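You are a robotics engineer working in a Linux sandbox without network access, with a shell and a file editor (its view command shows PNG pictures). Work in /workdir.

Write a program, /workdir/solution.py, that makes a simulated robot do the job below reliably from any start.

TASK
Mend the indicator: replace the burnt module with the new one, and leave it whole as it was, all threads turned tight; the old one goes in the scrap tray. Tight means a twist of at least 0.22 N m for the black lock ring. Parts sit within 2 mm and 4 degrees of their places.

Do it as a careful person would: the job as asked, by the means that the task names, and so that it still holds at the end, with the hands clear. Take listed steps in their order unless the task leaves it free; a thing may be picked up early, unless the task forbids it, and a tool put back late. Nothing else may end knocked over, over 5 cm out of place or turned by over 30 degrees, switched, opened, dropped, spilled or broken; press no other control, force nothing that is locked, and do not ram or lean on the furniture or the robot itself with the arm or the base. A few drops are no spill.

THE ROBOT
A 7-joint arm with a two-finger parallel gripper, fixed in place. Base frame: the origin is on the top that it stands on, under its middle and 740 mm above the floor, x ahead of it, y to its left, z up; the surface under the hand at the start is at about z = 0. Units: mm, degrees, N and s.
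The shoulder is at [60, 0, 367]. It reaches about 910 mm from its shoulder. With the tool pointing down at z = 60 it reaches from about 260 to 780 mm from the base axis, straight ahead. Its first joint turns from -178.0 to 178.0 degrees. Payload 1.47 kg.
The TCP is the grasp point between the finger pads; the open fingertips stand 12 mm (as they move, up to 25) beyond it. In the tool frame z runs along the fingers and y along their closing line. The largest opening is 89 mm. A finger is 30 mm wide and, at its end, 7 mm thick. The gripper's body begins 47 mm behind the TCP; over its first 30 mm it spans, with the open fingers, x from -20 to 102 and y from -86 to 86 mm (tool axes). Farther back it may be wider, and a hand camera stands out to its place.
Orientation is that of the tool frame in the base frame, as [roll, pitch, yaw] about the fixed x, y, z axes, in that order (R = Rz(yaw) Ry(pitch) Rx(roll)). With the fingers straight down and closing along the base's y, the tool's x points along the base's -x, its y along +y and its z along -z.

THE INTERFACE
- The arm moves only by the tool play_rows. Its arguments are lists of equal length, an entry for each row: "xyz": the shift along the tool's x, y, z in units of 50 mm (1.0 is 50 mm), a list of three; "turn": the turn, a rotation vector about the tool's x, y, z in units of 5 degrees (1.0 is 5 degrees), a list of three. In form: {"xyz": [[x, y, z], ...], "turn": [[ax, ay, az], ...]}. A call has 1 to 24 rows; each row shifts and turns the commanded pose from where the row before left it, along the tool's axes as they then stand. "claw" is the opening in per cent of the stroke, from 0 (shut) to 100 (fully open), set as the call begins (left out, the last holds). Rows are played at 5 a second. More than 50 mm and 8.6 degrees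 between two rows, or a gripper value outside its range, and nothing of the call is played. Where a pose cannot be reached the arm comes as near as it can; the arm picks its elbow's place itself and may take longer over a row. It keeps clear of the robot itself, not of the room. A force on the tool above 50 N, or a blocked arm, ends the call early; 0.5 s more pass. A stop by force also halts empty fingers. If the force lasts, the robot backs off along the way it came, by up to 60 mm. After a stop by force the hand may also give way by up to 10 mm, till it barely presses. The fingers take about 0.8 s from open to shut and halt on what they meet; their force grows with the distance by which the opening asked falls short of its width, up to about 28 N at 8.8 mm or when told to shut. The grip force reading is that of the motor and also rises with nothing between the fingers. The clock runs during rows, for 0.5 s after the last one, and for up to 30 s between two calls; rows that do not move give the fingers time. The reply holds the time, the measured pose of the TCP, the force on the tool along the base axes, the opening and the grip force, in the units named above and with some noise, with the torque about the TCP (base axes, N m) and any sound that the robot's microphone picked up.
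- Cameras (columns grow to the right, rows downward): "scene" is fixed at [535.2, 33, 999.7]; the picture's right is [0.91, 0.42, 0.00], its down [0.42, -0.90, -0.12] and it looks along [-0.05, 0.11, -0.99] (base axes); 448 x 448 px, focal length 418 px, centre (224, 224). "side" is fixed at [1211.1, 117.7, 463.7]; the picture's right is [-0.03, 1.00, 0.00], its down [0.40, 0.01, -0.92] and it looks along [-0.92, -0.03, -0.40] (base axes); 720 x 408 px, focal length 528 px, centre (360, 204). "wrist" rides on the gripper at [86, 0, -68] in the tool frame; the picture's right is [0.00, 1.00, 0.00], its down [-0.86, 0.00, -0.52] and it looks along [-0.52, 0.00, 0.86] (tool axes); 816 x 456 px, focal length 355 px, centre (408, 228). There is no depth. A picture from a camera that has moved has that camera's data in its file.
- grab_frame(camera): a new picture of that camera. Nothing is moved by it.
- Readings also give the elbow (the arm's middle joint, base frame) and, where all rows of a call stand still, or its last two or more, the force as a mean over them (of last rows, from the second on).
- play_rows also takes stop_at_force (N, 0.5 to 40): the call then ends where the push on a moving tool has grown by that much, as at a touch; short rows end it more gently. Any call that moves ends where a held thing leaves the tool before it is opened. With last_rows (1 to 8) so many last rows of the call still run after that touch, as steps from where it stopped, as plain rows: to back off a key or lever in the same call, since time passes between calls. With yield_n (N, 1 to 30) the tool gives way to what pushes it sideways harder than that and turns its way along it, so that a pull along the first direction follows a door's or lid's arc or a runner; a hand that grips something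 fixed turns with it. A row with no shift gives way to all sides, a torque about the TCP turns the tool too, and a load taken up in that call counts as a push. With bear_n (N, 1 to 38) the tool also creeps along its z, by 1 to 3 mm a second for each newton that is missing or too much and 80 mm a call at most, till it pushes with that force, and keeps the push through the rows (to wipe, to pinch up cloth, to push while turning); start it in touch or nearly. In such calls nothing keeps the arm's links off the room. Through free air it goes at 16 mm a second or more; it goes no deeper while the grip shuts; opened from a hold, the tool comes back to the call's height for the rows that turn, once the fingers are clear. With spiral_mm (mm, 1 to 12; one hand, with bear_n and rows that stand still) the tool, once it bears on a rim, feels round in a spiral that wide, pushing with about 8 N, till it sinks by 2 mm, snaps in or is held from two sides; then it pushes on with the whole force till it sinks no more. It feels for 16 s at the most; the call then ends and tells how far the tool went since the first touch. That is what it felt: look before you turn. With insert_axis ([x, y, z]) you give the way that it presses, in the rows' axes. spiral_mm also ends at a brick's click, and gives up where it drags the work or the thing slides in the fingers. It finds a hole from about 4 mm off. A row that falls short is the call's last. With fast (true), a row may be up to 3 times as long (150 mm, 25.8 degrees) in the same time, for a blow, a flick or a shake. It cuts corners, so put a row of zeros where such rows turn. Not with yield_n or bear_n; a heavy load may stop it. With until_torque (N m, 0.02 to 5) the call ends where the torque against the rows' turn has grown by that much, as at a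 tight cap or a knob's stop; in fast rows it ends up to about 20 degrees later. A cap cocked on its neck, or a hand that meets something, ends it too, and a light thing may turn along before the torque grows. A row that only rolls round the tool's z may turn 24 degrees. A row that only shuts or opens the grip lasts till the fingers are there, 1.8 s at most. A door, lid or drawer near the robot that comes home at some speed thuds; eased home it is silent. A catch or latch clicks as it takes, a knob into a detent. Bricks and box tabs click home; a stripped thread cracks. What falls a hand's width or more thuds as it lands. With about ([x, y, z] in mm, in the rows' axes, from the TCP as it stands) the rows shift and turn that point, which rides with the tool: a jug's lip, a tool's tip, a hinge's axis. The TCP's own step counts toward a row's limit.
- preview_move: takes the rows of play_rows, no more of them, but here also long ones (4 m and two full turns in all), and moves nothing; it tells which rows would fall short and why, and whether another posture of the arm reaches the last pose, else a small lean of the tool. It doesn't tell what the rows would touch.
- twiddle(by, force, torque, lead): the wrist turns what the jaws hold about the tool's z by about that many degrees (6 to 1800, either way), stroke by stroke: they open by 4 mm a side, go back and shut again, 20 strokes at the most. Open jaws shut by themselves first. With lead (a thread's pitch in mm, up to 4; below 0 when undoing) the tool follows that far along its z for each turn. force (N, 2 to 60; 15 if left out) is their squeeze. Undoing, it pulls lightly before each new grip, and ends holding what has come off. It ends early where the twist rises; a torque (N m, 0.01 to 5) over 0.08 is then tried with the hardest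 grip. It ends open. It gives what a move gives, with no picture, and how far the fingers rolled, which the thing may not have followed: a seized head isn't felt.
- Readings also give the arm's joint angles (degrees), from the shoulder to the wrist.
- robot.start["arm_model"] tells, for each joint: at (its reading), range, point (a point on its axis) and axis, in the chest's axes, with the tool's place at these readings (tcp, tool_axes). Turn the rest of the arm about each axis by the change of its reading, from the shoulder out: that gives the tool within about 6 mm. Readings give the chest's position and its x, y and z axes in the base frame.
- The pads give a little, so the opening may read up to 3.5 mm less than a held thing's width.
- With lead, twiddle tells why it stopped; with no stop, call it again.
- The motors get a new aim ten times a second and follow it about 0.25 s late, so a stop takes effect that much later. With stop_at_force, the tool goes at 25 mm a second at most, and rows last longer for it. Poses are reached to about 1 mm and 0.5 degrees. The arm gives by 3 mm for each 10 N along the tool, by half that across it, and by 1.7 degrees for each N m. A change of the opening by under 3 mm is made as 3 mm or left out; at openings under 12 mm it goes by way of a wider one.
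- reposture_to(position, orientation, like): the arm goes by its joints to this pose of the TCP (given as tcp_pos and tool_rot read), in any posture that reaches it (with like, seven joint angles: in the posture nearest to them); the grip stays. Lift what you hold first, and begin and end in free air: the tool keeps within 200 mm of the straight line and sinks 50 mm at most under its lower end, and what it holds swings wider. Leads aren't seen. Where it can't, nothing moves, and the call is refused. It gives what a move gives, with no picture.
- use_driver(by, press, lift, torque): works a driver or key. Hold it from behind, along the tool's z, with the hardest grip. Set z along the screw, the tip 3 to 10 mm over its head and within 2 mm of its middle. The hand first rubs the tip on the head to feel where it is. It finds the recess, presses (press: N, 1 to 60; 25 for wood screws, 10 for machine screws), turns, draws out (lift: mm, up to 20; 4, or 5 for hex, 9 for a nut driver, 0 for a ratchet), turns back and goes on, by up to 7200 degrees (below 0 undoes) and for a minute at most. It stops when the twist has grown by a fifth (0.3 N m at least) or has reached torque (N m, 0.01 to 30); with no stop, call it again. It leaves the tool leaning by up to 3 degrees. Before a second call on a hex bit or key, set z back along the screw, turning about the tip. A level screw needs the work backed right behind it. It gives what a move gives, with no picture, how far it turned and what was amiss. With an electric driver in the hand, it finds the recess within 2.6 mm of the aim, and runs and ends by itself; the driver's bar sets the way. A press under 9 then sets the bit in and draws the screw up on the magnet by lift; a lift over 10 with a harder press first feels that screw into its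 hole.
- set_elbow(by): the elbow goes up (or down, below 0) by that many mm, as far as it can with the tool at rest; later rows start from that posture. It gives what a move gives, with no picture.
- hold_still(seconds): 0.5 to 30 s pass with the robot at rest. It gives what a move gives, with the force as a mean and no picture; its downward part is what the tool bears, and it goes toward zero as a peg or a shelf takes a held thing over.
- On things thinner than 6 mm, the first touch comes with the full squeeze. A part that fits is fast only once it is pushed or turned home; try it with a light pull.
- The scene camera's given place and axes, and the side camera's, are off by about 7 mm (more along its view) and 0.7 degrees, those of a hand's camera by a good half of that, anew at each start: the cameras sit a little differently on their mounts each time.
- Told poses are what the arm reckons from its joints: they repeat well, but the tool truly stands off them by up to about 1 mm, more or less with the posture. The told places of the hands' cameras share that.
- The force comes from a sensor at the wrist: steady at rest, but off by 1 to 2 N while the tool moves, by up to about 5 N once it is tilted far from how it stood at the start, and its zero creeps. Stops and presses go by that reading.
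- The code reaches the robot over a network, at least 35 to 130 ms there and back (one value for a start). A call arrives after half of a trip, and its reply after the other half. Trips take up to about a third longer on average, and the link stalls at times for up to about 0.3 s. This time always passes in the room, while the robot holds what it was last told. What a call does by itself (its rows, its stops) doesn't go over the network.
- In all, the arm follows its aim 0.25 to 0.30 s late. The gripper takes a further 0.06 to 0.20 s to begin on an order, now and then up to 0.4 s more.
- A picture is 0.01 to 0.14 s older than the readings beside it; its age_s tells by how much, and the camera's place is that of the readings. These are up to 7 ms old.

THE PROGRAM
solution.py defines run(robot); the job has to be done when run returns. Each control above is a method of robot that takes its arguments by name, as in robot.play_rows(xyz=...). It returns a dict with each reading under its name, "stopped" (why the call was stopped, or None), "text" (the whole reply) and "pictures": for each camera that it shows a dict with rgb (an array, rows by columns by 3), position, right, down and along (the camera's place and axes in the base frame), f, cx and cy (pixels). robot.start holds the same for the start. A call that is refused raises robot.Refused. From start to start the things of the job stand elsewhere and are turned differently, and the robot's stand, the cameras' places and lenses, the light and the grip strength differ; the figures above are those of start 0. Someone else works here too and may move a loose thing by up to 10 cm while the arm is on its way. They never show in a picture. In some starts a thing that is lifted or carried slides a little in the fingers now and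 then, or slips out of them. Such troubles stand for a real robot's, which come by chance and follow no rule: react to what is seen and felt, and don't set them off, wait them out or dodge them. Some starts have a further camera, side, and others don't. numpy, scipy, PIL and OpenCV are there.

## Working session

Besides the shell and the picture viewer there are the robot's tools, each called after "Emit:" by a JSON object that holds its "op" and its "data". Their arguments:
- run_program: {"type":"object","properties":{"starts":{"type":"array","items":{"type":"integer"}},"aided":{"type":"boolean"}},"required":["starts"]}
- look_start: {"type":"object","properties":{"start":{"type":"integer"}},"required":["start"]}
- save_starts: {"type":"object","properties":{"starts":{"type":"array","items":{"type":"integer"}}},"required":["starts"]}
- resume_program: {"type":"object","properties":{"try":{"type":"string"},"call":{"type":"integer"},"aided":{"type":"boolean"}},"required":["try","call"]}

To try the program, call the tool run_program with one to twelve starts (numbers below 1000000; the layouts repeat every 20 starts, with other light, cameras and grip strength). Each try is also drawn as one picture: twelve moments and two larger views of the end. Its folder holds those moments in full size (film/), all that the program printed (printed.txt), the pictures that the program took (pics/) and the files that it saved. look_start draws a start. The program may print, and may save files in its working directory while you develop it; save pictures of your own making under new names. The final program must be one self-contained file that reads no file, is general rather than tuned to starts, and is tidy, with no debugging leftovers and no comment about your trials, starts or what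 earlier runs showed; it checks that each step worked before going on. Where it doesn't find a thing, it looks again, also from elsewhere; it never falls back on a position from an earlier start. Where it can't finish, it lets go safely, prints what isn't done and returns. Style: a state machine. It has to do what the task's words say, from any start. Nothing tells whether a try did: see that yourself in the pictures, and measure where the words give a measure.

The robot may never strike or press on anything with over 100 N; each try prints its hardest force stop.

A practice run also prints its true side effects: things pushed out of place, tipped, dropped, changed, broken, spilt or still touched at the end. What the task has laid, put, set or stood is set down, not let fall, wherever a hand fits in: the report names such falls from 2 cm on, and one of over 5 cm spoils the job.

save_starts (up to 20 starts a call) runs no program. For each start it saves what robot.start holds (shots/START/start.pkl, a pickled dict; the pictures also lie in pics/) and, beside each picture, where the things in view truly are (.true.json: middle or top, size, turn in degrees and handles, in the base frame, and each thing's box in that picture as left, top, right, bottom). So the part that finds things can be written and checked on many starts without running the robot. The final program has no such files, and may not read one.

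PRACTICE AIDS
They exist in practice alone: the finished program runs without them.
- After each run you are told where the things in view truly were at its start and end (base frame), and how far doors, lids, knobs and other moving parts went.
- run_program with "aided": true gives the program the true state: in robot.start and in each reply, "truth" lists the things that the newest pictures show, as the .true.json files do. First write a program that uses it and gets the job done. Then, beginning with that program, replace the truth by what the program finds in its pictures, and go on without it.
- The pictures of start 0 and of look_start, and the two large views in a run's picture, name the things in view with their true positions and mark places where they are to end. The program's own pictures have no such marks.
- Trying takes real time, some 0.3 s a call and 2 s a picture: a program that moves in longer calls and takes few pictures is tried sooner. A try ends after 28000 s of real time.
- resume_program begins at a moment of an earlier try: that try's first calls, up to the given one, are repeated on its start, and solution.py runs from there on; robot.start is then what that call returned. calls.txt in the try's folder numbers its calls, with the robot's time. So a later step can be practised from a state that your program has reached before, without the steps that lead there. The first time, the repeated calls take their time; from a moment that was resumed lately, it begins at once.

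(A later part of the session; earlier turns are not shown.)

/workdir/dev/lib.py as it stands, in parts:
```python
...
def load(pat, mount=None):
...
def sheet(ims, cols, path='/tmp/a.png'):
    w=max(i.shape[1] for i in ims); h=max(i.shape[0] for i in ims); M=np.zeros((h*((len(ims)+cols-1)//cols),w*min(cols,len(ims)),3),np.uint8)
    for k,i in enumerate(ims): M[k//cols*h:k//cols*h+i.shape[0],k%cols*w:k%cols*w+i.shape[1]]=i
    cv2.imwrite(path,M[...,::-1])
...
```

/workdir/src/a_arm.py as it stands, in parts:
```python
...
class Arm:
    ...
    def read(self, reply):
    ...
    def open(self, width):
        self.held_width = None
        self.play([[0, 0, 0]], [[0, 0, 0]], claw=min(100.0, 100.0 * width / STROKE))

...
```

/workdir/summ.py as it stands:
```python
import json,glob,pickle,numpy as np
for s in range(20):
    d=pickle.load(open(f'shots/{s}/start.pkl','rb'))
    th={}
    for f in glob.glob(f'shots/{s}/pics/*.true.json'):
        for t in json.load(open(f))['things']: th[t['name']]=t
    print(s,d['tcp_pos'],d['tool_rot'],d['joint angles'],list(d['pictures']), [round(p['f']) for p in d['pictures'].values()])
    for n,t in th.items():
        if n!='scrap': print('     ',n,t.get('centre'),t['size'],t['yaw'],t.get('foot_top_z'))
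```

```bash
cd /workdir && cat dev/lib.py && cat dev/exp_common.py && python3 summ.py
```

```text
import glob, json, sys, os, pickle, time
for f in sorted(glob.glob('/workdir/src/*.py')): exec(compile(open(f).read(), f, 'exec'))
np.set_printoptions(precision=2,suppress=True,linewidth=180)
def pic(path):
    c=json.load(open(path.replace('.png','.json')))
    c={k:(np.array(v) if isinstance(v,list) else v) for k,v in c.items()}
    c['rgb']=cv2.cvtColor(cv2.imread(path),cv2.COLOR_BGR2RGB); return c
def wview(path, width=88.8, mount=None):
    p=pic(path); right,down,along=p['right'],p['down'],p['along']
    rot=np.stack([-0.519*along-0.855*down,right,0.855*along-0.519*down],1)
    v=View(p,None,(p['position']-rot@np.array([86.4,0,-67.7]),rot,width)); v.label=os.path.basename(path)
    if mount is not None: v.remount(mount)
    return v
def load(pat, mount=None):
    out=[]
    for f in sorted(glob.glob(pat)):
        d=pickle.load(open(f,'rb'))
        if 'png' in d: d['pic']['rgb']=cv2.imdecode(d['png'],1)
        v=View(d['pic'],d.get('eye'),(d['pos'],d['rot'],d['width']) if d['pic']['rgb'].shape[1]==816 else None)
        m=d.get('mount') if mount is None else mount
        if m is not None and v.hand is not None: v.remount(m)
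        v.truth=d['truth']; v.label=os.path.basename(f)[5:-4]; v.d=d; out.append(v)
    return out
def overlay(v, P, box=None, k=3, col=(255,0,255), im=None, pad=25, gamma=.8):
    uv=v.project(P)
    if box is None: box=(int(max(0,uv[:,0].min()-pad)),int(max(0,uv[:,1].min()-pad)),int(uv[:,0].max()+pad),int(uv[:,1].max()+pad))
    if im is None: im=crop(v,box,k,gamma)
    for u in ((uv-box[:2]+.5)*k-.5): cv2.circle(im,(int(round(u[0])),int(round(u[1]))),0 if k<3 else 1,col,-1)
    return im
def crop(v,box,k=2,gamma=.8):
    im=cv2.resize((255*(v.rgb[box[1]:box[3],box[0]:box[2]]/255)**gamma).astype(np.uint8),None,fx=k,fy=k,interpolation=cv2.INTER_CUBIC if k>=1 else cv2.INTER_AREA)
    cv2.putText(im,getattr(v,'label',''),(3,12),0,.4,(255,255,0),1); return im
def sheet(ims, cols, path='/tmp/a.png'):
    w=max(i.shape[1] for i in ims); h=max(i.shape[0] for i in ims); M=np.zeros((h*((len(ims)+cols-1)//cols),w*min(cols,len(ims)),3),np.uint8)
    for k,i in enumerate(ims): M[k//cols*h:k//cols*h+i.shape[0],k%cols*w:k%cols*w+i.shape[1]]=i
    cv2.imwrite(path,M[...,::-1])
TRUE={'new module':'new module','burnt module':'burnt module','reflector':'reflector cup','diffuser':'white diffuser','dome':'amber dome','lock ring':'black lock ring'}
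PART=dict(zip(('new','burnt','refl','diff','dome','ring'),lamp_parts()))

def things(r): return {t['name']: t for t in r.get('truth', [])}
NAMES = dict(ring='black lock ring', dome='amber dome', diff='white diffuser', refl='reflector cup', burnt='burnt module', new='new module')
def tru(a, key, cam='wrist'):
    t = things(a.robot.grab_frame(camera=cam)).get(NAMES[key])
    return t and (t['centre'], t['tilt'], t['yaw'])
def line(a):
    r = a.reply
    return f"p {r['tcp_pos']} h {r['tool_rot'][2]} F {r['ft_force']} Tz {r['wrist_torque'][2]} w {r['grip_width']} {(r['stopped'] or '')[:200]} {[ (k,v) for k,v in r.items() if 'sound' in k or 'heard' in k] or ''}"
import pickle
COUNT = [0]
def shot(a, label, cam='wrist'):
    r = a.robot.grab_frame(camera=cam); COUNT[0] += 1
    pickle.dump(dict(pic=r['pictures'][cam], pos=a.pos, rot=a.rot, width=a.width, truth=things(r), label=label), open('shot_%03d_%s.pkl' % (COUNT[0], label), 'wb'))
    return things(r)
PARTS = dict(ring=(58,35,2), dome=(42,44,14), diff=(35.6,62,3), refl=(35.2,44,6), burnt=(22,44,6), new=(22,44,6))
def zt(key, foot): w, _, up = PARTS[key]; return foot + up + fingertip(w)
def xgrasp(a, key, xy, foot, h):
    w = PARTS[key][0]
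    a.move(at(xy,140), h, claw=min(100,(w+16)/.89)); a.move(at(xy, zt(key,foot)+25), h); a.settle(at(xy, zt(key,foot)+25), h)
    a.feel([0,0,-25], 6, 5); a.settle(at(xy, zt(key,foot)), h); a.grip(0); print('grasp', key, line(a))
    if abs(a.width - w) > 2.5: raise Trouble('bad grip')
def xput(a, key, xy, z0, h):
    a.move(at(a.pos,140)); a.move(at(xy,140), h); a.move(at(xy, zt(key,z0)+12), h); a.feel([0,0,-18], 3, 2.5); print('put', key, line(a))
    a.grip(PARTS[key][0]+14); a.move(at(xy,140), h)
def xunscrew(a, C, az):
    a.move(at(C,100), az+75, claw=80); a.settle(at(C,100)); a.feel([0,0,-41.2], 6, 5); z = 58.8
    for k in range(8):
        a.move(at(C,z), az-80); a.settle(at(C,z), az-80); a.grip(0); a.screw(-160, 2, 20); z = a.pos[2]
        if k >= 5:
            held = a.feel([0,0,4], 4, 1); print('pull', held, line(a))
            if not held: return
        a.grip(71)
    raise Trouble('ring stays')
0 [452.6, 98.4, 344.2] [-179.9, 0.1, 179.9] [93.7, -39.5, -64.7, 125.4, -36.3, 77.0, -135.3] ['scene', 'wrist', 'side'] [418, 355, 528]
      new module [682.0, 67.0, 11.0] [22.0, 22.0, 14.0] -154.0 [4.0, 18.0]
      amber dome [450.0, 70.0, 65.0] [49.0, 49.0, 43.0] 180.0 [44.0, 87.0]
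      black lock ring [450.0, 70.0, 43.0] [58.0, 58.0, 16.0] 180.0 [35.0, 51.0]
      spares tray [682.0, 67.0, 10.0] [110.0, 100.0, 20.0] -154.0 [0.0, 20.0]
      scrap tray [230.0, -20.0, 10.0] [110.0, 100.0, 20.0] 180.0 [0.0, 20.0]
      leaflet [405.0, -258.0, 133.0] [420.0, 193.0, 265.0] 172.0 [0.0, 265.0]
1 [31.2, -464.6, 318.5] [179.9, 0.0, -180.0] [-93.8, -0.2, 0.3, 118.5, 0.0, 61.7, 86.4] ['scene', 'wrist', 'side'] [615, 355, 560]
      new module [191.0, -401.0, 11.0] [22.0, 22.0, 14.0] 5.0 [4.0, 18.0]
      amber dome [400.0, -370.0, 65.0] [49.0, 49.0, 43.0] 0.0 [44.0, 87.0]
      black lock ring [400.0, -370.0, 43.0] [58.0, 58.0, 16.0] 0.0 [35.0, 51.0]
      spares tray [191.0, -401.0, 10.0] [110.0, 100.0, 20.0] 5.0 [0.0, 20.0]
2 [461.1, -38.6, 288.9] [180.0, -0.1, 180.0] [83.9, 59.0, -108.4, 129.5, 54.9, 83.2, 131.3] ['scene', 'wrist', 'side'] [424, 355, 560]
      new module [678.0, -21.0, 11.0] [22.0, 22.0, 14.0] -158.0 [4.0, 18.0]
      amber dome [450.0, -30.0, 65.0] [49.0, 49.0, 43.0] 180.0 [44.0, 87.0]
      black lock ring [450.0, -30.0, 43.0] [58.0, 58.0, 16.0] 180.0 [35.0, 51.0]
      spares tray [678.0, -21.0, 10.0] [110.0, 100.0, 20.0] -158.0 [0.0, 20.0]
      scrap tray [230.0, -120.0, 10.0] [110.0, 100.0, 20.0] 180.0 [0.0, 20.0]
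      leaflet [327.0, -358.0, 133.0] [420.0, 193.0, 265.0] -175.0 [0.0, 265.0]
3 [378.9, 359.5, 320.2] [-180.0, 0.0, 180.0] [42.6, 2.5, 6.0, 115.2, -0.3, 62.2, -131.3] ['scene', 'wrist', 'side'] [536, 355, 560]
      new module [732.0, 13.0, 11.0] [22.0, 22.0, 14.0] -179.0 [4.0, 18.0]
      amber dome [550.0, 70.0, 65.0] [49.0, 49.0, 43.0] 180.0 [44.0, 87.0]
      black lock ring [550.0, 70.0, 43.0] [58.0, 58.0, 16.0] 180.0 [35.0, 51.0]
4 [478.3, 236.9, 305.3] [180.0, 0.0, 180.0] [12.3, 3.6, 17.6, 116.6, -1.2, 60.0, -149.5] ['scene', 'wrist', 'side'] [615, 355, 560]
      new module [657.0, -25.0, 11.0] [22.0, 22.0, 14.0] -156.0 [4.0, 18.0]
      amber dome [500.0, 20.0, 65.0] [49.0, 49.0, 43.0] 180.0 [44.0, 87.0]
      black lock ring [500.0, 20.0, 43.0] [58.0, 58.0, 16.0] 180.0 [35.0, 51.0]
      spares tray [657.0, -25.0, 10.0] [110.0, 100.0, 20.0] -156.0 [0.0, 20.0]
5 [407.6, 131.5, 285.0] [180.0, 0.0, -179.9] [75.4, -25.7, -51.0, 139.7, -23.1, 59.3, -140.4] ['scene', 'wrist', 'side'] [459, 355, 560]
      new module [782.0, 29.0, 11.0] [22.0, 22.0, 14.0] 167.0 [4.0, 18.0]
      amber dome [550.0, 70.0, 65.0] [49.0, 49.0, 43.0] -180.0 [44.0, 87.0]
      black lock ring [550.0, 70.0, 43.0] [58.0, 58.0, 16.0] -180.0 [35.0, 51.0]
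      scrap tray [330.0, -20.0, 10.0] [110.0, 100.0, 20.0] -180.0 [0.0, 20.0]
      leaflet [534.0, -216.0, 133.0] [420.0, 193.0, 265.0] 173.0 [0.0, 265.0]
6 [459.6, -15.0, 359.0] [180.0, 0.1, 179.9] [79.2, -43.8, -63.0, 124.0, -38.6, 81.7, -149.0] ['scene', 'wrist', 'side'] [498, 355, 560]
      new module [732.0, 0.0, 11.0] [22.0, 22.0, 14.0] 162.0 [4.0, 18.0]
      amber dome [550.0, 120.0, 65.0] [49.0, 49.0, 43.0] 180.0 [44.0, 87.0]
      black lock ring [550.0, 120.0, 43.0] [58.0, 58.0, 16.0] 180.0 [35.0, 51.0]
      leaflet [483.0, -216.0, 133.0] [420.0, 193.0, 265.0] 175.0 [0.0, 265.0]
      scrap tray [330.0, 30.0, 10.0] [110.0, 100.0, 20.0] 180.0 [0.0, 20.0]
      spares tray [732.0, 0.0, 10.0] [110.0, 100.0, 20.0] 162.0 [0.0, 20.0]
7 [307.3, 353.8, 371.6] [-180.0, 0.0, -180.0] [49.0, -8.8, 5.7, 119.0, 0.9, 69.7, -125.8] ['scene', 'wrist', 'side'] [546, 355, 560]
      new module [692.0, 61.0, 11.0] [22.0, 22.0, 14.0] -172.0 [4.0, 18.0]
      amber dome [500.0, 120.0, 65.0] [49.0, 49.0, 43.0] 180.0 [44.0, 87.0]
      black lock ring [500.0, 120.0, 43.0] [58.0, 58.0, 16.0] 180.0 [35.0, 51.0]
8 [460.2, 51.2, 269.0] [-180.0, 0.0, 180.0] [85.5, -31.0, -72.3, 134.3, -34.2, 60.9, -145.8] ['scene', 'wrist', 'side'] [558, 355, 560]
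      new module [594.0, 9.0, 11.0] [22.0, 22.0, 14.0] 150.0 [4.0, 18.0]
      amber dome [450.0, 70.0, 65.0] [49.0, 49.0, 43.0] 180.0 [44.0, 87.0]
      black lock ring [450.0, 70.0, 43.0] [58.0, 58.0, 16.0] 180.0 [35.0, 51.0]
      spares tray [594.0, 9.0, 10.0] [110.0, 100.0, 20.0] 150.0 [0.0, 20.0]
      leaflet [475.0, -248.0, 133.0] [420.0, 193.0, 265.0] -172.0 [0.0, 265.0]
      scrap tray [230.0, -20.0, 10.0] [110.0, 100.0, 20.0] 180.0 [0.0, 20.0]
9 [241.9, 297.4, 351.5] [-180.0, -0.1, 179.9] [50.7, -24.7, 6.8, 136.6, 3.1, 68.0, -124.2] ['scene', 'wrist', 'side'] [558, 355, 551]
      new module [323.0, 640.0, 11.0] [22.0, 22.0, 14.0] -112.0 [4.0, 18.0]
      amber dome [280.0, 450.0, 65.0] [49.0, 49.0, 43.0] -90.0 [44.0, 87.0]
      black lock ring [280.0, 450.0, 43.0] [58.0, 58.0, 16.0] -90.0 [35.0, 51.0]
      scrap tray [370.0, 230.0, 10.0] [110.0, 100.0, 20.0] -90.0 [0.0, 20.0]
      leaflet [558.0, 441.0, 133.0] [420.0, 193.0, 265.0] -90.0 [0.0, 265.0]
10 [382.9, -165.0, 365.4] [-180.0, 0.0, 179.9] [-32.8, -22.2, 5.0, 132.4, 2.0, 69.8, 151.2] ['scene', 'wrist', 'side'] [615, 355, 560]
      new module [652.0, -40.0, 11.0] [22.0, 22.0, 14.0] 169.0 [4.0, 18.0]
      amber dome [500.0, 20.0, 65.0] [49.0, 49.0, 43.0] 180.0 [44.0, 87.0]
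      black lock ring [500.0, 20.0, 43.0] [58.0, 58.0, 16.0] 180.0 [35.0, 51.0]
      leaflet [579.0, -278.0, 133.0] [420.0, 193.0, 265.0] 178.0 [0.0, 265.0]
      scrap tray [280.0, -70.0, 10.0] [110.0, 100.0, 20.0] 180.0 [0.0, 20.0]
11 [486.3, 220.9, 294.6] [-180.0, 0.1, -180.0] [9.5, 4.1, 18.3, 117.9, -1.5, 58.2, -151.5] ['scene', 'wrist', 'side'] [513, 355, 560]
      new module [626.0, -100.0, 11.0] [22.0, 22.0, 14.0] 155.0 [4.0, 18.0]
      amber dome [450.0, -30.0, 65.0] [49.0, 49.0, 43.0] 180.0 [44.0, 87.0]
      black lock ring [450.0, -30.0, 43.0] [58.0, 58.0, 16.0] 180.0 [35.0, 51.0]
12 [334.6, 125.8, 263.4] [-180.0, 0.1, -180.0] [57.4, -34.1, -31.9, 154.4, -20.7, 57.1, -138.3] ['scene', 'wrist', 'side'] [615, 355, 560]
      new module [471.0, 158.0, 11.0] [22.0, 22.0, 14.0] -61.0 [4.0, 18.0]
      amber dome [516.0, -120.0, 65.0] [49.0, 49.0, 43.0] -45.0 [44.0, 87.0]
      black lock ring [516.0, -120.0, 43.0] [58.0, 58.0, 16.0] -45.0 [35.0, 51.0]
      spares tray [471.0, 158.0, 10.0] [110.0, 100.0, 20.0] -61.0 [0.0, 20.0]
13 [404.0, -150.8, 335.5] [179.9, 0.1, -180.0] [-44.6, -19.5, 18.9, 134.1, 7.0, 64.6, 150.3] ['scene', 'wrist', 'side'] [478, 355, 560]
      new module [669.0, -339.0, 11.0] [22.0, 22.0, 14.0] 178.0 [4.0, 18.0]
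      amber dome [500.0, -230.0, 65.0] [49.0, 49.0, 43.0] 180.0 [44.0, 87.0]
      black lock ring [500.0, -230.0, 43.0] [58.0, 58.0, 16.0] 180.0 [35.0, 51.0]
      scrap tray [280.0, -320.0, 10.0] [110.0, 100.0, 20.0] 180.0 [0.0, 20.0]
14 [434.8, 257.1, 296.3] [-180.0, 0.0, -180.0] [28.9, -1.0, 5.5, 123.3, 0.1, 57.6, -145.6] ['scene', 'wrist', 'side'] [615, 355, 560]
      new module [643.0, -61.0, 11.0] [22.0, 22.0, 14.0] -158.0 [4.0, 18.0]
      amber dome [450.0, -80.0, 65.0] [49.0, 49.0, 43.0] -180.0 [44.0, 87.0]
      black lock ring [450.0, -80.0, 43.0] [58.0, 58.0, 16.0] -180.0 [35.0, 51.0]
15 [72.0, 403.7, 333.0] [-179.9, 0.0, -179.9] [82.0, -12.6, 5.9, 129.2, 1.5, 63.5, -93.1] ['scene', 'wrist', 'side'] [502, 355, 520]
      new module [232.0, 411.0, 11.0] [22.0, 22.0, 14.0] -2.0 [4.0, 18.0]
      amber dome [450.0, 280.0, 65.0] [49.0, 49.0, 43.0] 0.0 [44.0, 87.0]
      black lock ring [450.0, 280.0, 43.0] [58.0, 58.0, 16.0] 0.0 [35.0, 51.0]
      spares tray [232.0, 411.0, 10.0] [110.0, 100.0, 20.0] -2.0 [0.0, 20.0]
16 [460.4, -47.2, 324.8] [-180.0, 0.0, 180.0] [-93.4, -50.7, 67.8, 126.7, 46.3, 81.8, 135.2] ['scene', 'wrist', 'side'] [535, 355, 560]
      new module [758.0, -45.0, 11.0] [22.0, 22.0, 14.0] -162.0 [4.0, 18.0]
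      amber dome [550.0, 20.0, 65.0] [49.0, 49.0, 43.0] 180.0 [44.0, 87.0]
      black lock ring [550.0, 20.0, 43.0] [58.0, 58.0, 16.0] 180.0 [35.0, 51.0]
      leaflet [484.0, -268.0, 133.0] [420.0, 193.0, 265.0] -176.0 [0.0, 265.0]
      scrap tray [330.0, -70.0, 10.0] [110.0, 100.0, 20.0] 180.0 [0.0, 20.0]
      spares tray [758.0, -45.0, 10.0] [110.0, 100.0, 20.0] -162.0 [0.0, 20.0]
17 [427.0, -118.6, 362.8] [179.9, -0.1, -180.0] [-45.0, -19.2, 24.0, 128.6, 8.2, 69.3, 154.9] ['scene', 'wrist', 'side'] [538, 355, 560]
      new module [547.0, -83.0, 11.0] [22.0, 22.0, 14.0] -178.0 [4.0, 18.0]
      amber dome [400.0, 20.0, 65.0] [49.0, 49.0, 43.0] -180.0 [44.0, 87.0]
      black lock ring [400.0, 20.0, 43.0] [58.0, 58.0, 16.0] -180.0 [35.0, 51.0]
      leaflet [333.0, -274.0, 133.0] [420.0, 193.0, 265.0] -177.0 [0.0, 265.0]
      spares tray [547.0, -83.0, 10.0] [110.0, 100.0, 20.0] -178.0 [0.0, 20.0]
      scrap tray [180.0, -70.0, 10.0] [110.0, 100.0, 20.0] -180.0 [0.0, 20.0]
18 [442.4, 199.5, 319.0] [-180.0, 0.0, 180.0] [37.0, -6.8, -9.1, 125.7, -1.2, 61.0, -151.5] ['scene', 'wrist', 'side'] [508, 355, 560]
      new module [712.0, -26.0, 11.0] [22.0, 22.0, 14.0] -152.0 [4.0, 18.0]
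      amber dome [500.0, 70.0, 65.0] [49.0, 49.0, 43.0] -180.0 [44.0, 87.0]
      black lock ring [500.0, 70.0, 43.0] [58.0, 58.0, 16.0] -180.0 [35.0, 51.0]
      scrap tray [280.0, -20.0, 10.0] [110.0, 100.0, 20.0] -180.0 [0.0, 20.0]
19 [250.7, -386.7, 371.7] [-180.0, 0.0, -180.0] [-67.7, -8.9, 3.7, 119.2, 0.6, 69.7, 115.8] ['scene', 'wrist', 'side'] [418, 355, 560]
      new module [503.0, -206.0, 11.0] [22.0, 22.0, 14.0] -172.0 [4.0, 18.0]
      amber dome [350.0, -80.0, 65.0] [49.0, 49.0, 43.0] 180.0 [44.0, 87.0]
      black lock ring [350.0, -80.0, 43.0] [58.0, 58.0, 16.0] 180.0 [35.0, 51.0]
      leaflet [238.0, -423.0, 133.0] [420.0, 193.0, 265.0] -177.0 [0.0, 265.0]
      scrap tray [130.0, -170.0, 10.0] [110.0, 100.0, 20.0] 180.0 [0.0, 20.0]
```

```bash
cd /workdir && cat old/src1/* | head -400 | tail -250; ls old old/src1; cat dev/t5.py dev/t4.py dev/t2.py dev/kin.py
```

```text
        self.force = np.array(reply['ft_force'], float)
        self.twist = reply['wrist_torque'][2]
        self.joints = np.array(reply['joint angles'], float)
        return reply

    def route(self, goals, step, turn_step=7.5):
        """Poses through the goals (pos, heading, pitch); the wrist never rolls through its dead zone."""
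        poses = [(self.pos, self.heading, self.pitch)]
        for pos, heading, pitch in goals:
            p0, h0, t0 = poses[-1]
            swing = wrap(radial(pos) - radial(p0)) + wrap(heading - radial(pos)) - wrap(h0 - radial(p0))
            count = int(max(1, np.ceil(np.linalg.norm(pos - p0) / step),
                            np.ceil(np.hypot(swing, pitch - t0) / turn_step)))
            poses += [(p0 + s * (pos - p0), h0 + s * swing, t0 + s * (pitch - t0))
                      for s in np.arange(1, count + 1) / count]
        return poses[1:]

    def rows(self, poses):
        pos, rot, xyz, turn = self.pos, self.rot, [], []
        for p, heading, pitch in poses:
            r = attitude(heading, pitch)
            xyz.append((rot.T @ (p - pos) / 50.0).tolist())
            turn.append((Rotation.from_matrix(rot.T @ r).as_rotvec(degrees=True) / 5.0).tolist())
            pos, rot = p, r
        return xyz, turn

    def play(self, xyz, turn, **options):
        """Plays rows; tells whether a stop that was asked for ended them."""
        for first in range(0, len(xyz), 24):
            reply = self.read(self.robot.play_rows(xyz=xyz[first:first + 24], turn=turn[first:first + 24], **options))
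            stop = reply['stopped']
            if not stop:
                continue
            if 'left the tool' in stop:
                raise Dropped(stop)
            if 'asked' in stop or 'spiral_mm' in options:
                return True
            raise Trouble(stop)
        return False

    def move(self, pos, heading=None, pitch=0.0, step=35.0, **options):
        heading = self.heading if heading is None else heading
        return self.play(*self.rows(self.route([(np.asarray(pos, float), heading, pitch)], step)), **options)

    def settle(self, pos, heading=None, pitch=0.0, within=0.35):
        """Corrects the pose until the TCP reads right across the table."""
        heading = self.heading if heading is None else heading
        for _ in range(6):
            miss = self.pos - pos
            if np.hypot(miss[0], miss[1]) < within and abs(miss[2]) < 2.5 * within \
                    and abs(wrap(self.heading - heading)) < 1.0 and abs(self.pitch - pitch) < 1.0:
                return
            self.move(pos, heading, pitch, step=20.0)

    def feel(self, shift, force, step=2.0):
        """Goes straight by shift until the tool is pushed back with force; tells whether it was."""
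        count = int(np.ceil(np.linalg.norm(shift) / step))
        row = (self.rot.T @ np.asarray(shift, float) / count / 50.0).tolist()
        return self.play([row] * count, [[0, 0, 0]] * count, stop_at_force=force)

    def screw(self, angle, lead=0.0, step=20.0, **options):
        """Rolls about the tool's z (clockwise from above), advancing by lead for each turn."""
        count = int(np.ceil(abs(angle) / step))
        part = angle / count
        return self.play([[0, 0, lead * part / 360.0 / 50.0]] * count, [[0, 0, part / 5.0]] * count, **options)

    def grip(self, width):
        self.play([[0, 0, 0]], [[0, 0, 0]], claw=float(np.clip(100.0 * width / STROKE, 0.0, 100.0)))


class View:
    """One picture with its camera; mount is the hand camera's correction (shift, turn) in its own axes."""

    def __init__(self, picture, mount=None, arm=None):
        self.rgb = np.asarray(picture['rgb'], np.float32)
        self.tone = cv2.GaussianBlur(np.sqrt(self.rgb + 12.0), (0, 0), 0.7)
        self.f, self.middle = picture['f'], np.array([picture['cx'], picture['cy']]) - 0.5
        self.told = np.array(picture['position'], float), np.array([picture[k] for k in ('right', 'down', 'along')])
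        self.hand = None if arm is None else (arm.pos, arm.rot, arm.width)
        self.remount(np.zeros(6) if mount is None else mount)

    def remount(self, mount):
        self.eye = self.told[0] + mount[:3] @ self.told[1]
        self.axes = Rotation.from_rotvec(mount[3:], degrees=True).as_matrix() @ self.told[1]

    def project(self, points):
        local = (points - self.eye) @ self.axes.T
        return self.middle + self.f * local[..., :2] / np.maximum(local[..., 2:], 1e-3)

    def cast(self, pixels, z):
        """Where the rays through pixels meet the level z."""
        flat = (np.asarray(pixels, float) - self.middle) / self.f
        rays = flat @ self.axes[:2] + self.axes[2]
        return self.eye + rays * (z - self.eye[2]) / np.minimum(rays[..., 2:], -1e-3)

    def sample(self, image, pixels):
        rows = pixels.reshape(-1, pixels.shape[-2], 2).astype(np.float32)
        values = cv2.remap(image, rows, None, cv2.INTER_LINEAR, borderMode=cv2.BORDER_REPLICATE)
        return values.reshape(pixels.shape[:-1] + image.shape[2:])

    def sees(self, points, margin=3.0):
        """Which points lie in the picture and are not behind a finger."""
        pixels = self.project(points)
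        seen = np.all((pixels > margin) & (pixels < np.array(self.rgb.shape[1::-1]) - 1 - margin), axis=-1)
        if self.hand is not None:
            pos, rot, width = self.hand
            eye, local = (self.eye - pos) @ rot, (points - pos) @ rot
            tip = fingertip(width)
            for side in (-1.0, 1.0):
                for half, thick, back in ((16.5, 9.5, -1.5), (18.0, 15.0, 14.0), (20.0, 40.0, 38.0)):
                    low = np.array([-half, min(side * (width / 2 - 0.3), side * (width / 2 + thick)), tip - 90.0])
                    high = np.array([half, max(side * (width / 2 - 0.3), side * (width / 2 + thick)), tip - back])
                    seen &= ~crosses_box(eye, local, low, high)
        return seen

    def edges(self, points, tangents, reach):
        """For points of a model line: its normals in the picture, the offset of the nearest edge, and its strength."""
        pixels = self.project(points)
        along = self.project(points + 0.1 * tangents) - pixels
        along /= np.linalg.norm(along, axis=1, keepdims=True) + 1e-9
        normals = along[:, ::-1] * [1.0, -1.0]
        steps = np.arange(-np.ceil(2 * reach) - 2, np.ceil(2 * reach) + 3) / 2.0
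        line = pixels[:, None] + steps[:, None] * normals[:, None]
        colour = sum(self.sample(self.tone, line + s * along[:, None]) for s in (-1.2, 0.0, 1.2)) / 3.0
        slope = np.linalg.norm(colour[:, 2:] - colour[:, :-2], axis=2)
        before, peak, after = slope[:, :-2], slope[:, 1:-1], slope[:, 2:]
        merit = (peak >= before) * (peak > after) * np.sqrt(np.minimum(peak, 2.5)) * np.exp(-(steps[2:-2] / reach) ** 2)
        pick = np.arange(len(points)), merit.argmax(axis=1)
        bend = np.minimum(before[pick] - 2 * peak[pick] + after[pick], -1e-6)
        offsets = steps[2:-2][pick[1]] + 0.25 * np.clip((before[pick] - after[pick]) / bend, -1, 1)
        return pixels + offsets[:, None] * normals, normals, offsets, peak[pick] * (merit[pick] > 0)


def crosses_box(eye, points, low, high):
    """Which lines of sight from eye to points pass through a box."""
    way = points - eye
    way = np.where(np.abs(way) < 1e-9, 1e-9, way)
    first, second = (low - eye) / way, (high - eye) / way
    enter, leave = np.minimum(first, second).max(axis=-1), np.maximum(first, second).min(axis=-1)
    return (enter < leave) & (enter < 1.0) & (leave > 0.0)


def firmness(strength):
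    """Between 0 for the picture's grain and 1 for a clear edge."""
    return np.clip((strength - 0.12) / 0.45, 0.0, 1.0)


def align(views, lines, place, start, spread, reaches):
    """Fits parameters so that model lines lie on the edges of the views.

    lines(values, view) gives the visible model points and tangents in the model's own frame;
    place(values, view, points) gives those points in the base frame. spread is the prior's width."""
    values, spread = np.array(start, float), np.array(spread, float)
    for reach in reaches:
        matches = []
        for view in views:
            points, tangents = lines(values, view)
            if len(points) < 8:
                continue
            world = place(values, view, points)
            found, normals, _, strength = view.edges(world, place(values, view, points + tangents) - world, reach)
            matches.append((view, points, found, normals, firmness(strength)))
        if not matches:
            break

        def misses(trial):
            return np.concatenate([((view.project(place(trial, view, points)) - found) * normals).sum(axis=1)
                                   for view, points, found, normals, _ in matches])

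        trust = np.concatenate([match[4] for match in matches])
        miss = misses(values)
        slope = np.stack([(misses(values + 0.01 * unit) - miss) / 0.01 for unit in np.eye(len(values))], axis=1)
        step = np.zeros(len(values))
        for _ in range(4):
            weight = trust / (1.0 + ((miss + slope @ step) / (0.3 * reach)) ** 2) ** 2
            step = -np.linalg.solve(slope.T @ (weight[:, None] * slope) + np.diag(spread ** -2),
                                    slope.T @ (weight * miss) + (values - start) / spread ** 2)
        values = values + step
    return values


class Shape:
    """A round part, given by its cross-section: (radius, height) corners, anticlockwise, from its foot."""

    def __init__(self, section, marks=()):
        self.corners = np.array(section, float)
        self.radius, self.height = self.corners.max(axis=0)
        self.corners[:, 1] -= self.height / 2
        self.marks = [(r, np.sign(z - self.height / 2) * self.height / 2) for r, z in marks]
        sides = np.roll(self.corners, -1, axis=0) - self.corners
        self.normals = sides[:, ::-1] * [1.0, -1.0] / np.linalg.norm(sides, axis=1, keepdims=True)
        self.solid = np.zeros((int(self.height * 8) + 17, int(self.radius * 8) + 9), np.uint8)
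        cv2.fillPoly(self.solid, [np.round((self.corners + [0, self.height / 2 + 1]) * 8).astype(np.int32)], 1)

    def contains(self, points):
        col = np.minimum(np.hypot(points[..., 0], points[..., 1]) * 8 + 0.5, self.solid.shape[1] - 1)
        row = np.clip((points[..., 2] + self.height / 2 + 1) * 8 + 0.5, 0, self.solid.shape[0] - 1)
        return self.solid[row.astype(int), col.astype(int)] > 0

    def hides(self, eye, points, skip=0.0):
        """Which points the part hides from eye, both in the part's frame."""
        way = eye - points
        way /= np.linalg.norm(way, axis=1, keepdims=True)
        size = np.hypot(self.radius, self.height / 2)
        nearest = -(points * way).sum(axis=1, keepdims=True)
        depth = np.maximum(nearest + np.linspace(-size, size, 48), skip)
        return self.contains(points[:, None] + depth[..., None] * way[:, None]).any(axis=1)

    def lines(self, eye, spacing=1.3):
        """Outline, rims and marks as seen from eye: points and tangents in the part's frame."""
        away, bearing = np.hypot(eye[0], eye[1]) + 1e-6, np.arctan2(eye[1], eye[0])
        found = []

        def add(r, z, angle, tangent, normal):
            r, z, angle = np.broadcast_arrays(r, z, angle + bearing)
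            out = np.stack([np.cos(angle), np.sin(angle), 0 * angle], axis=1)
            points = r[:, None] * out + z[:, None] * UP
            way = np.cross(UP, out) if tangent is None else tangent[0] * out + tangent[1] * UP
            found.append((points, way, points + 0.35 * (normal[0] * out + normal[1] * UP)))

        for k, (r, z) in enumerate(self.corners):
            before, after = self.normals[k - 1], self.normals[k]
            if r > 0 and before[0] * after[1] - before[1] * after[0] > 0:
                angle = np.linspace(-np.pi, np.pi, int(2 * np.pi * r / spacing), endpoint=False)
                facing = [n[0] * (away * np.cos(angle) - r) + n[1] * (eye[2] - z) > 0 for n in (before, after)]
                keep = facing[0] | facing[1] if before @ after < 0.8 else facing[0] ^ facing[1]
                add(r, z, angle[keep], None, before + after)
            end = self.corners[(k + 1) % len(self.corners)]
            if after[0] > 0.01:
                cosine = (r - after[1] * (eye[2] - z) / after[0]) / away
                if abs(cosine) < 1:
                    side = end - (r, z)
                    sight = np.sqrt(max(1 - (side[1] * eye[2]) ** 2 / (side @ side) / (eye @ eye), 0.0))
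                    count = max(1, int(np.linalg.norm(side) * sight / spacing))
                    s = (np.arange(count) + 0.5) / count
                    for angle in (np.arccos(cosine), -np.arccos(cosine)):
                        add(r + s * side[0], z + s * side[1], angle, side / np.linalg.norm(side), after)
        for r, z in self.marks:
            if (eye[2] - z) * z > 0:
                add(r, z, np.linspace(-np.pi, np.pi, int(2 * np.pi * r / spacing), endpoint=False), None, (0, np.sign(z)))
        points, tangents, lifted = (np.concatenate(column) for column in zip(*found))
        seen = ~self.hides(eye, lifted)
        return points[seen], tangents[seen]


def frame(axis):
    """Some axes whose z is axis."""
    side = np.cross([0.0, 1.0, 0.0] if abs(axis[1]) < 0.9 else [1.0, 0.0, 0.0], axis)
    side /= np.linalg.norm(side)
    return np.stack([side, np.cross(axis, side), axis], axis=1)
old:
src1

old/src1:
a_arm.py
b_view.py
c_shape.py
__name__='x'
exec(open('/workdir/dev/t4.py').read())
D='/workdir/runs/015_start30/'
SEAT=dict(ring=40,dome=44,diff=62,refl=44,burnt=44,new=44)
PREV=dict(dome='ring',diff='dome',refl='diff',burnt='refl')
def groups(key):
    G=[]
    v=load(D+f'shot_*_park_{key}.pkl',M)
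    if v: G.append((v,0))
    if key=='new': G.append((load(D+'shot_03[56]*.pkl',M),4))
    if key in PREV: G.append((load(D+f'shot_*_stack_after_{PREV[key]}.pkl',M),SEAT[key]))
    v=load(D+f'shot_*_seated_{key}.pkl',M)
    if v: G.append((v,SEAT[key]))
    g=load(D+f'shot_*_grip_{key}.pkl',M); h=load(D+f'shot_*_hand_{key}.pkl',M)
    for w in g:
        foot=SEAT[key] if w.hand[0][2]>60 else (4 if key=='new' else 0)
        G.append(([w],foot))
    return G
def refine(key,sec,marks,H,show=True):
    sec=np.array(sec,float); marks=np.array(marks,float).reshape(-1,2); G=groups(key); xy=[np.array(g[0][0].truth[NAMES[key]]['centre'][:2]) for g in G]
    views=[]
    for k,(vs,z) in enumerate(G):
        for w in vs: w.g=k; w.foot=z; views.append(w)
    n=len(sec); m=len(marks); ng=len(G)
    xy=np.concatenate(xy); d=np.zeros(2*(n+m))
    for stage,(sp,reaches) in enumerate(((1e-3,(6,4,3,2)),(.6,(3,2.5,2)),(.3,(2,1.5,1.5)))):
        shape=Shape(sec,[tuple(x) for x in marks]); h=shape.height/2
        def lines(v,w):
            c=at(v[2*w.g:2*w.g+2],w.foot+h); p,t=shape.lines(w.eye-c); k=w.sees(p+c); p,t=p[k],t[k]
            rz=np.c_[np.hypot(p[:,0],p[:,1]),p[:,2]+h]; A=sec[None]; B=np.roll(sec,-1,0)[None]-A
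            s=np.clip(((rz[:,None]-A)*B).sum(2)/(B*B).sum(2),0,1); dist=np.linalg.norm(A+s[...,None]*B-rz[:,None],axis=2); j=dist.argmin(1); i=np.arange(len(p))
            W=np.zeros((len(p),n+m)); W[i,j]=1-s[i,j]; W[i,(j+1)%n]+=s[i,j]
            for q in range(m):
                k=(abs(rz[:,0]-marks[q,0])<.01)&(abs(rz[:,1]-h-np.sign(marks[q,1]-h)*h)<.01); W[k]=0; W[k,n+q]=1
            return np.c_[p,W],np.c_[t,0*W]
        def place(v,w,Q):
            p=Q[:,:3].copy(); dd=Q[:,3:]@v[2*ng:].reshape(-1,2); r=np.hypot(p[:,0],p[:,1])
            p[:,:2]*=(1+dd[:,:1]/r[:,None]); p[:,2]+=dd[:,1]
            return p+at(v[2*w.g:2*w.g+2],w.foot+h)
        spr=np.full((n+m,2),sp); spr[:n][(sec[:,1]==0),1]=1e-3; spr[:n][sec[:,0]==0]=1e-3; spr[n:,1]=1e-3
        v=align(views,lines,place,np.r_[xy,0*d],np.r_[[3]*2*ng,spr.ravel()],reaches); xy=v[:2*ng]; dd=v[2*ng:].reshape(-1,2)
        ims=[overlay(w,place(v,w,lines(v,w)[0]),k=3,pad=6) for w in views]
        sec=sec+dd[:n]; marks=marks+dd[n:]
        sec[sec[:,0]<.01,0]=0
    print(key,'\n',sec.round(2).tolist(),marks.round(2).tolist(),'\n',xy.reshape(-1,2).round(2).tolist())
    return ims
ims=[]
ims+=refine('diff',[(15.6,0),(17.8,0),(17.8,12.6),(15.4,16),(0,16),(0,7),(15.6,7)],(),16)
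ims+=refine('refl',[(14.2,0),(17.6,0),(17.6,18),(15,18),(15,24),(14,24),(7,15),(14.2,15)],(),24)
sheet(ims,4); ims=[]
ims+=refine('burnt',[(0,0),(11,0),(11,13),(10.4,13.6),(5.4,13.6),(5.4,14),(0,14)],(),14)
ims+=refine('new',[(0,0),(11,0),(11,13),(10.4,13.6),(5.4,13.6),(5.4,14),(0,14)],(),14)
sheet(ims,4,'/tmp/b.png')
refine('ring',*SEC['ring'],16); refine('dome',*SEC['dome'],43)
exec(open('/workdir/dev/lib.py').read())
M=np.array([-1.04,3.54,1.08,0.12,0.23,-0.04])
arc=[(11.15+10*np.cos(t),33+10*np.sin(t)) for t in np.radians(np.linspace(0,90,8))]
SEC=dict(
 ring=([(25,0),(28.8,0),(28.8,16),(21.7,16),(21.7,12),(25,12)],()),
 dome=([(19,0),(24.5,0),(24.5,3),(21.15,3)]+arc+[(0,43),(0,41),(12,41),(19,33)],()),
 diff=([(15.6,0),(17.8,0),(17.8,14),(15.8,16),(0,16),(0,7),(15.6,7)],()),
 refl=([(14.2,0),(17.6,0),(17.6,17),(16.6,18),(15,18),(15,24),(14,24),(7,15),(14.2,15)],()),
 burnt=([(0,0),(11,0),(11,14),(0,14)],[(5.5,14)]),
 new=([(0,0),(11,0),(11,14),(0,14)],[(5.5,14)]))
NAMES = dict(ring='black lock ring', dome='amber dome', diff='white diffuser', refl='reflector cup', burnt='burnt module', new='new module')
def fit(shape, views, c, spread, reaches=(10,8,6,4,3,2,2,1.5)):
    def R(v): return Rotation.from_rotvec([v[3],v[4],0],degrees=True).as_matrix()
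    def lines(v,view):
        p,t=shape.lines((view.eye-v[:3])@R(v)); k=view.sees(p@R(v).T+v[:3]); return p[k],t[k]
    def place(v,view,P): return P@R(v).T+v[:3]
    v=align(views,lines,place,np.r_[c,0,0],spread,reaches)
    return v,[(lines(v,w),place(v,w,lines(v,w)[0])) for w in views],R(v)
if __name__=='__main__':
  ims=[]
  for key in sys.argv[1:]:
    shape=Shape(*SEC[key])
    groups=[load(f'/workdir/runs/015_start30/shot_*_park_{key}.pkl',M) or load('/workdir/runs/015_start30/shot_03[56]*.pkl',M)]+[[v] for v in load(f'/workdir/runs/015_start30/shot_*_hand_{key}.pkl',M)][:1]
    for views in groups:
        c=np.array(views[0].truth[NAMES[key]]['centre'])
        v,L,R=fit(shape,views,c,[5,5,5,3,3]); print(key,[w.label for w in views],'truth',c,'fit',v)
        w=views[-1]; (p,t),P=L[-1]
        found,n,off,st=w.edges(P,t@R.T,2.5)
        rz=np.c_[np.hypot(p[:,0],p[:,1]),p[:,2]+shape.height/2].round(1)
        out=w.project(P+0.1*(np.c_[p[:,:2]/rz[:,:1],0*p[:,0]]@R.T))-w.project(P); sgn=np.sign((out*n).sum(1)); mm=np.linalg.norm(P-w.eye,axis=1)/w.f
        for u in np.unique(rz,axis=0):
            k=(rz==u).all(1)
            if k.sum()>6: print('    ',u,k.sum(),'outward %.2f sd %.2f firm %.2f'%(np.median((off*sgn*mm)[k]),(off*sgn*mm)[k].std(),firmness(st[k]).mean()))
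        kk=4 if key not in('ring','dome') else 3
        ims.append(overlay(w,P,k=kk,pad=10,col=(255,0,255)))
  sheet(ims,2)
exec(open('/workdir/dev/lib.py').read())
def dome(R=21,cr=10,cz=10,F=24.5,ft=3,H=43):
    a=np.radians(np.linspace(0,90,8))
    return Shape([(19,0),(F,0),(F,ft),(R,ft)]+[(R-cr+cr*np.cos(t),H-cz+cz*np.sin(t)) for t in a]+[(0,H),(0,H-2),(12,H-2),(19,H-10)])
def rect(a,b,z,sp=2.):
    P=[];T=[]
    for g in (-1,1):
        s=np.arange(-a+3,a-2.9,sp); P.append(np.c_[s,0*s+g*b,0*s+z]); T.append(np.tile([1.,0,0],(len(s),1)))
        s=np.arange(-b+3,b-2.9,sp); P.append(np.c_[0*s+g*a,s,0*s+z]); T.append(np.tile([0,1.,0],(len(s),1)))
    return np.vstack(P),np.vstack(T)
def circ(c,r,n=20):
    a=np.linspace(0,2*np.pi,n,endpoint=False); return np.c_[c[0]+r*np.cos(a),c[1]+r*np.sin(a),0*a+c[2]],np.c_[-np.sin(a),np.cos(a),0*a]
fs=sorted(glob.glob('/workdir/runs/010_start10/pics/*_wrist.png'))
views=[wview(f) for f in fs[:6]]
block=Shape([(0,0),(30,0),(30,52),(22,52),(22,88),(0,88)])
D0=dome()
# values: mount6, x,y,yaw, plate a,b,z, bolt x,y,z,r, dome scale r, dome dz
def lines(v,view):
    view.remount(v[:6]); eye=view.eye-at(v[6:8],0)
    P,T=rect(70,45,12); K=[np.zeros(len(P))]; Ps=[P];Ts=[T]
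    for sx in (-1,1):
        for sy in (-1,1):
            p,t=circ((sx*61,sy*36,14),4); Ps.append(p);Ts.append(t);K.append(np.ones(len(p)))
    P=np.vstack(Ps);T=np.vstack(Ts);K=np.concatenate(K)
    k=~block.hides(eye-[0,0,44],P-[0,0,44]); P,T,K=P[k],T[k],K[k]
    p,t=D0.lines(eye-[0,0,65.5]); p=p+[0,0,65.5]; k=p[:,2]>56
    P=np.vstack([P,p[k]]);T=np.vstack([T,t[k]]);K=np.r_[K,2+0*p[k,0]]
    k=view.sees(P+at(v[6:8],0)); return np.c_[P,K][k],np.c_[T,0*K][k]
def place(v,view,Q):
    view.remount(v[:6]); P=Q[:,:3].copy(); K=Q[:,3]
    k=K==0; P[k]=P[k]*[v[9]/70,v[10]/45,v[11]/12]
    k=K==1; s=np.sign(P[k,:2]); P[k,:2]=s*v[12:14]+(P[k,:2]-s*[61,36])*v[15]/4; P[k,2]=v[14]
    k=K==2; P[k,:2]*=v[16]/21; P[k,2]+=v[17]
    return P@Rotation.from_euler('z',v[8],degrees=True).as_matrix().T+at(v[6:8],0)
s=np.array([0,0,0,0,0,0,500,20,0,70,45,12,61,36,14,4,21,0.]); sp=[5,5,5,.5,.5,.5,9,9,3,1e-3,1e-3,1e-3,1e-3,1e-3,1e-3,1e-3,1e-3,1e-3]
v=align(views,lines,place,s,sp,[16,16,12,12,8,8,6,4,4,3,3,2,2]); print(v)
sp=[5,5,5,.5,.5,.5,9,9,3,1,1,2,2,2,2,1,1,1]
v=align(views,lines,place,v,sp,[4,3,3,2,2,2,1.5,1.5,1.5]); print(v)
sheet([overlay(w,place(v,w,lines(v,w)[0]),k=2,pad=8) for w in views[1:]+views[:1]],3)
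import numpy as np, pickle
from scipy.spatial.transform import Rotation as Rot
d=pickle.load(open('/workdir/shots/0/start.pkl','rb')); m=d['arm_model']
def fk(q, m=m):
    R=np.eye(3); t=np.zeros(3); pts=[]; axs=[]
    for qi,a0,p,ax in zip(q,m['at'],m['point'],m['axis']):
        p=np.array(p); ax=np.array(ax); ax/=np.linalg.norm(ax)
        pts.append(R@p+t); axs.append(R@ax)
        Ri=Rot.from_rotvec(ax*(qi-a0),degrees=True).as_matrix()
        t=R@(p-Ri@p)+t; R=R@Ri
    return R@np.array(m['tcp'])+t+[0,0,367], R@np.array(m['tool_axes']).T, np.array(pts)+[0,0,367], np.array(axs)
if __name__=='__main__':
    p,R,pts,axs=fk([0]*7); np.set_printoptions(precision=2,suppress=True)
    print(p,R,pts,axs,sep='\n')
    for s in (1,2,9,16):
        e=pickle.load(open(f'/workdir/shots/{s}/start.pkl','rb')); print(fk(e['joint angles'])[0], e['tcp_pos'], e['arm_model']['range'][:2])
```

View /workdir/start0/pics/000_wrist.png

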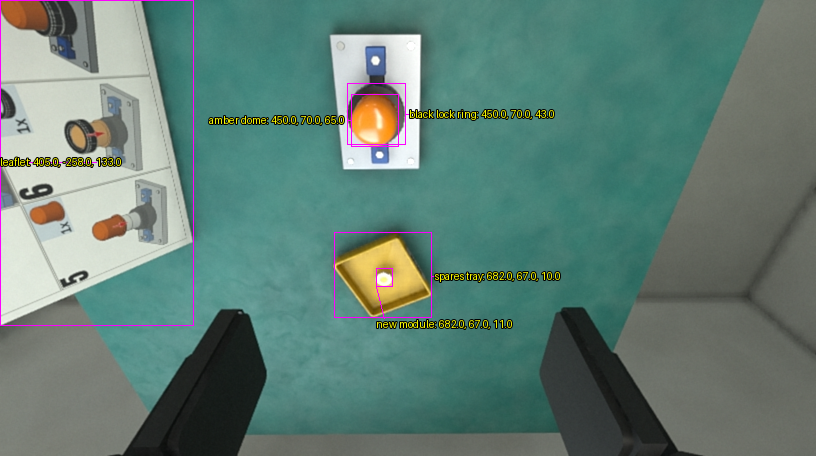

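View /workdir/start0/pics/000_scene.png

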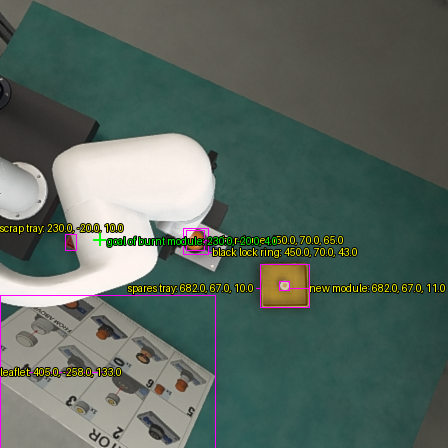

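```bash
cd /workdir && cat > /tmp/m.py <<'E'
exec(open('/workdir/dev/lib.py').read())
ims=[]
for s in range(20):
    d=pickle.load(open(f'shots/{s}/start.pkl','rb'))
    im=np.ascontiguousarray(d['pictures']['scene']['rgb']).copy(); im=cv2.resize(im,(360,360)); cv2.putText(im,str(s),(3,20),0,.7,(255,255,0),2); ims.append(im)
sheet(ims,5)
print(d.keys()); print(d['text'][:1500])
E
python3 /tmp/m.py; cat shots/0/pics/*scene.true.json | head -c 1500
```

```text
dict_keys(['stopped', 'text', 'clock', 'tcp_pos', 'tool_rot', 'ft_force', 'wrist_torque', 'grip_width', 'gripper_force', 'joint angles', 'elbow', 'chest position', 'chest axes', 'pictures', 'arm_model'])
clock: 0.0
tcp_pos: [250.7, -386.7, 371.7]
tool_rot: [-180.0, 0.0, -180.0]
ft_force: [-0.2, 0.0, 0.1]
wrist_torque: [0.01, -0.04, 0.0]
grip_width: 88.9
gripper_force: 0.1
joint angles: [-67.7, -8.9, 3.7, 119.2, 0.6, 69.7, 115.8]
elbow: [66.0, -4.9, 664.9]
chest position: [-0.2, -0.1, 367.0]
chest axes: [[1.0, -0.0004, 0.0], [0.0004, 1.0, 0.0], [0.0, 0.0, 1.0]]
{"time_s": 0.0, "things": [{"name": "new module", "centre": [682.0, 67.0, 11.0], "size": [22.0, 22.0, 14.0], "yaw": -154.0, "tilt": 0, "foot_top_z": [4.0, 18.0], "box": [279, 281, 289, 290]}, {"name": "amber dome", "centre": [450.0, 70.0, 65.0], "size": [49.0, 49.0, 43.0], "yaw": 180.0, "tilt": 0, "foot_top_z": [44.0, 87.0], "box": [186, 230, 204, 250]}, {"name": "black lock ring", "centre": [450.0, 70.0, 43.0], "size": [58.0, 58.0, 16.0], "yaw": 180.0, "tilt": 0, "foot_top_z": [35.0, 51.0], "box": [183, 228, 208, 254]}, {"name": "scrap", "top": [230.0, -20.0, 4.0], "size": [104.0, 94.0], "yaw": 180.0}, {"name": "spares tray", "centre": [682.0, 67.0, 10.0], "size": [110.0, 100.0, 20.0], "yaw": -154.0, "tilt": 0, "foot_top_z": [0.0, 20.0], "box": [260, 264, 309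, 307]}, {"name": "scrap tray", "centre": [230.0, -20.0, 10.0], "size": [110.0, 100.0, 20.0], "yaw": 180.0, "tilt": 0, "foot_top_z": [0.0, 20.0], "box": [65, 234, 76, 250]}, {"name": "leaflet", "centre": [405.0, -258.0, 133.0], "size": [420.0, 193.0, 265.0], "yaw": 172.0, "tilt": 0, "foot_top_z": [0.0, 265.0], "box": [0, 295, 215, 448]}]}
```

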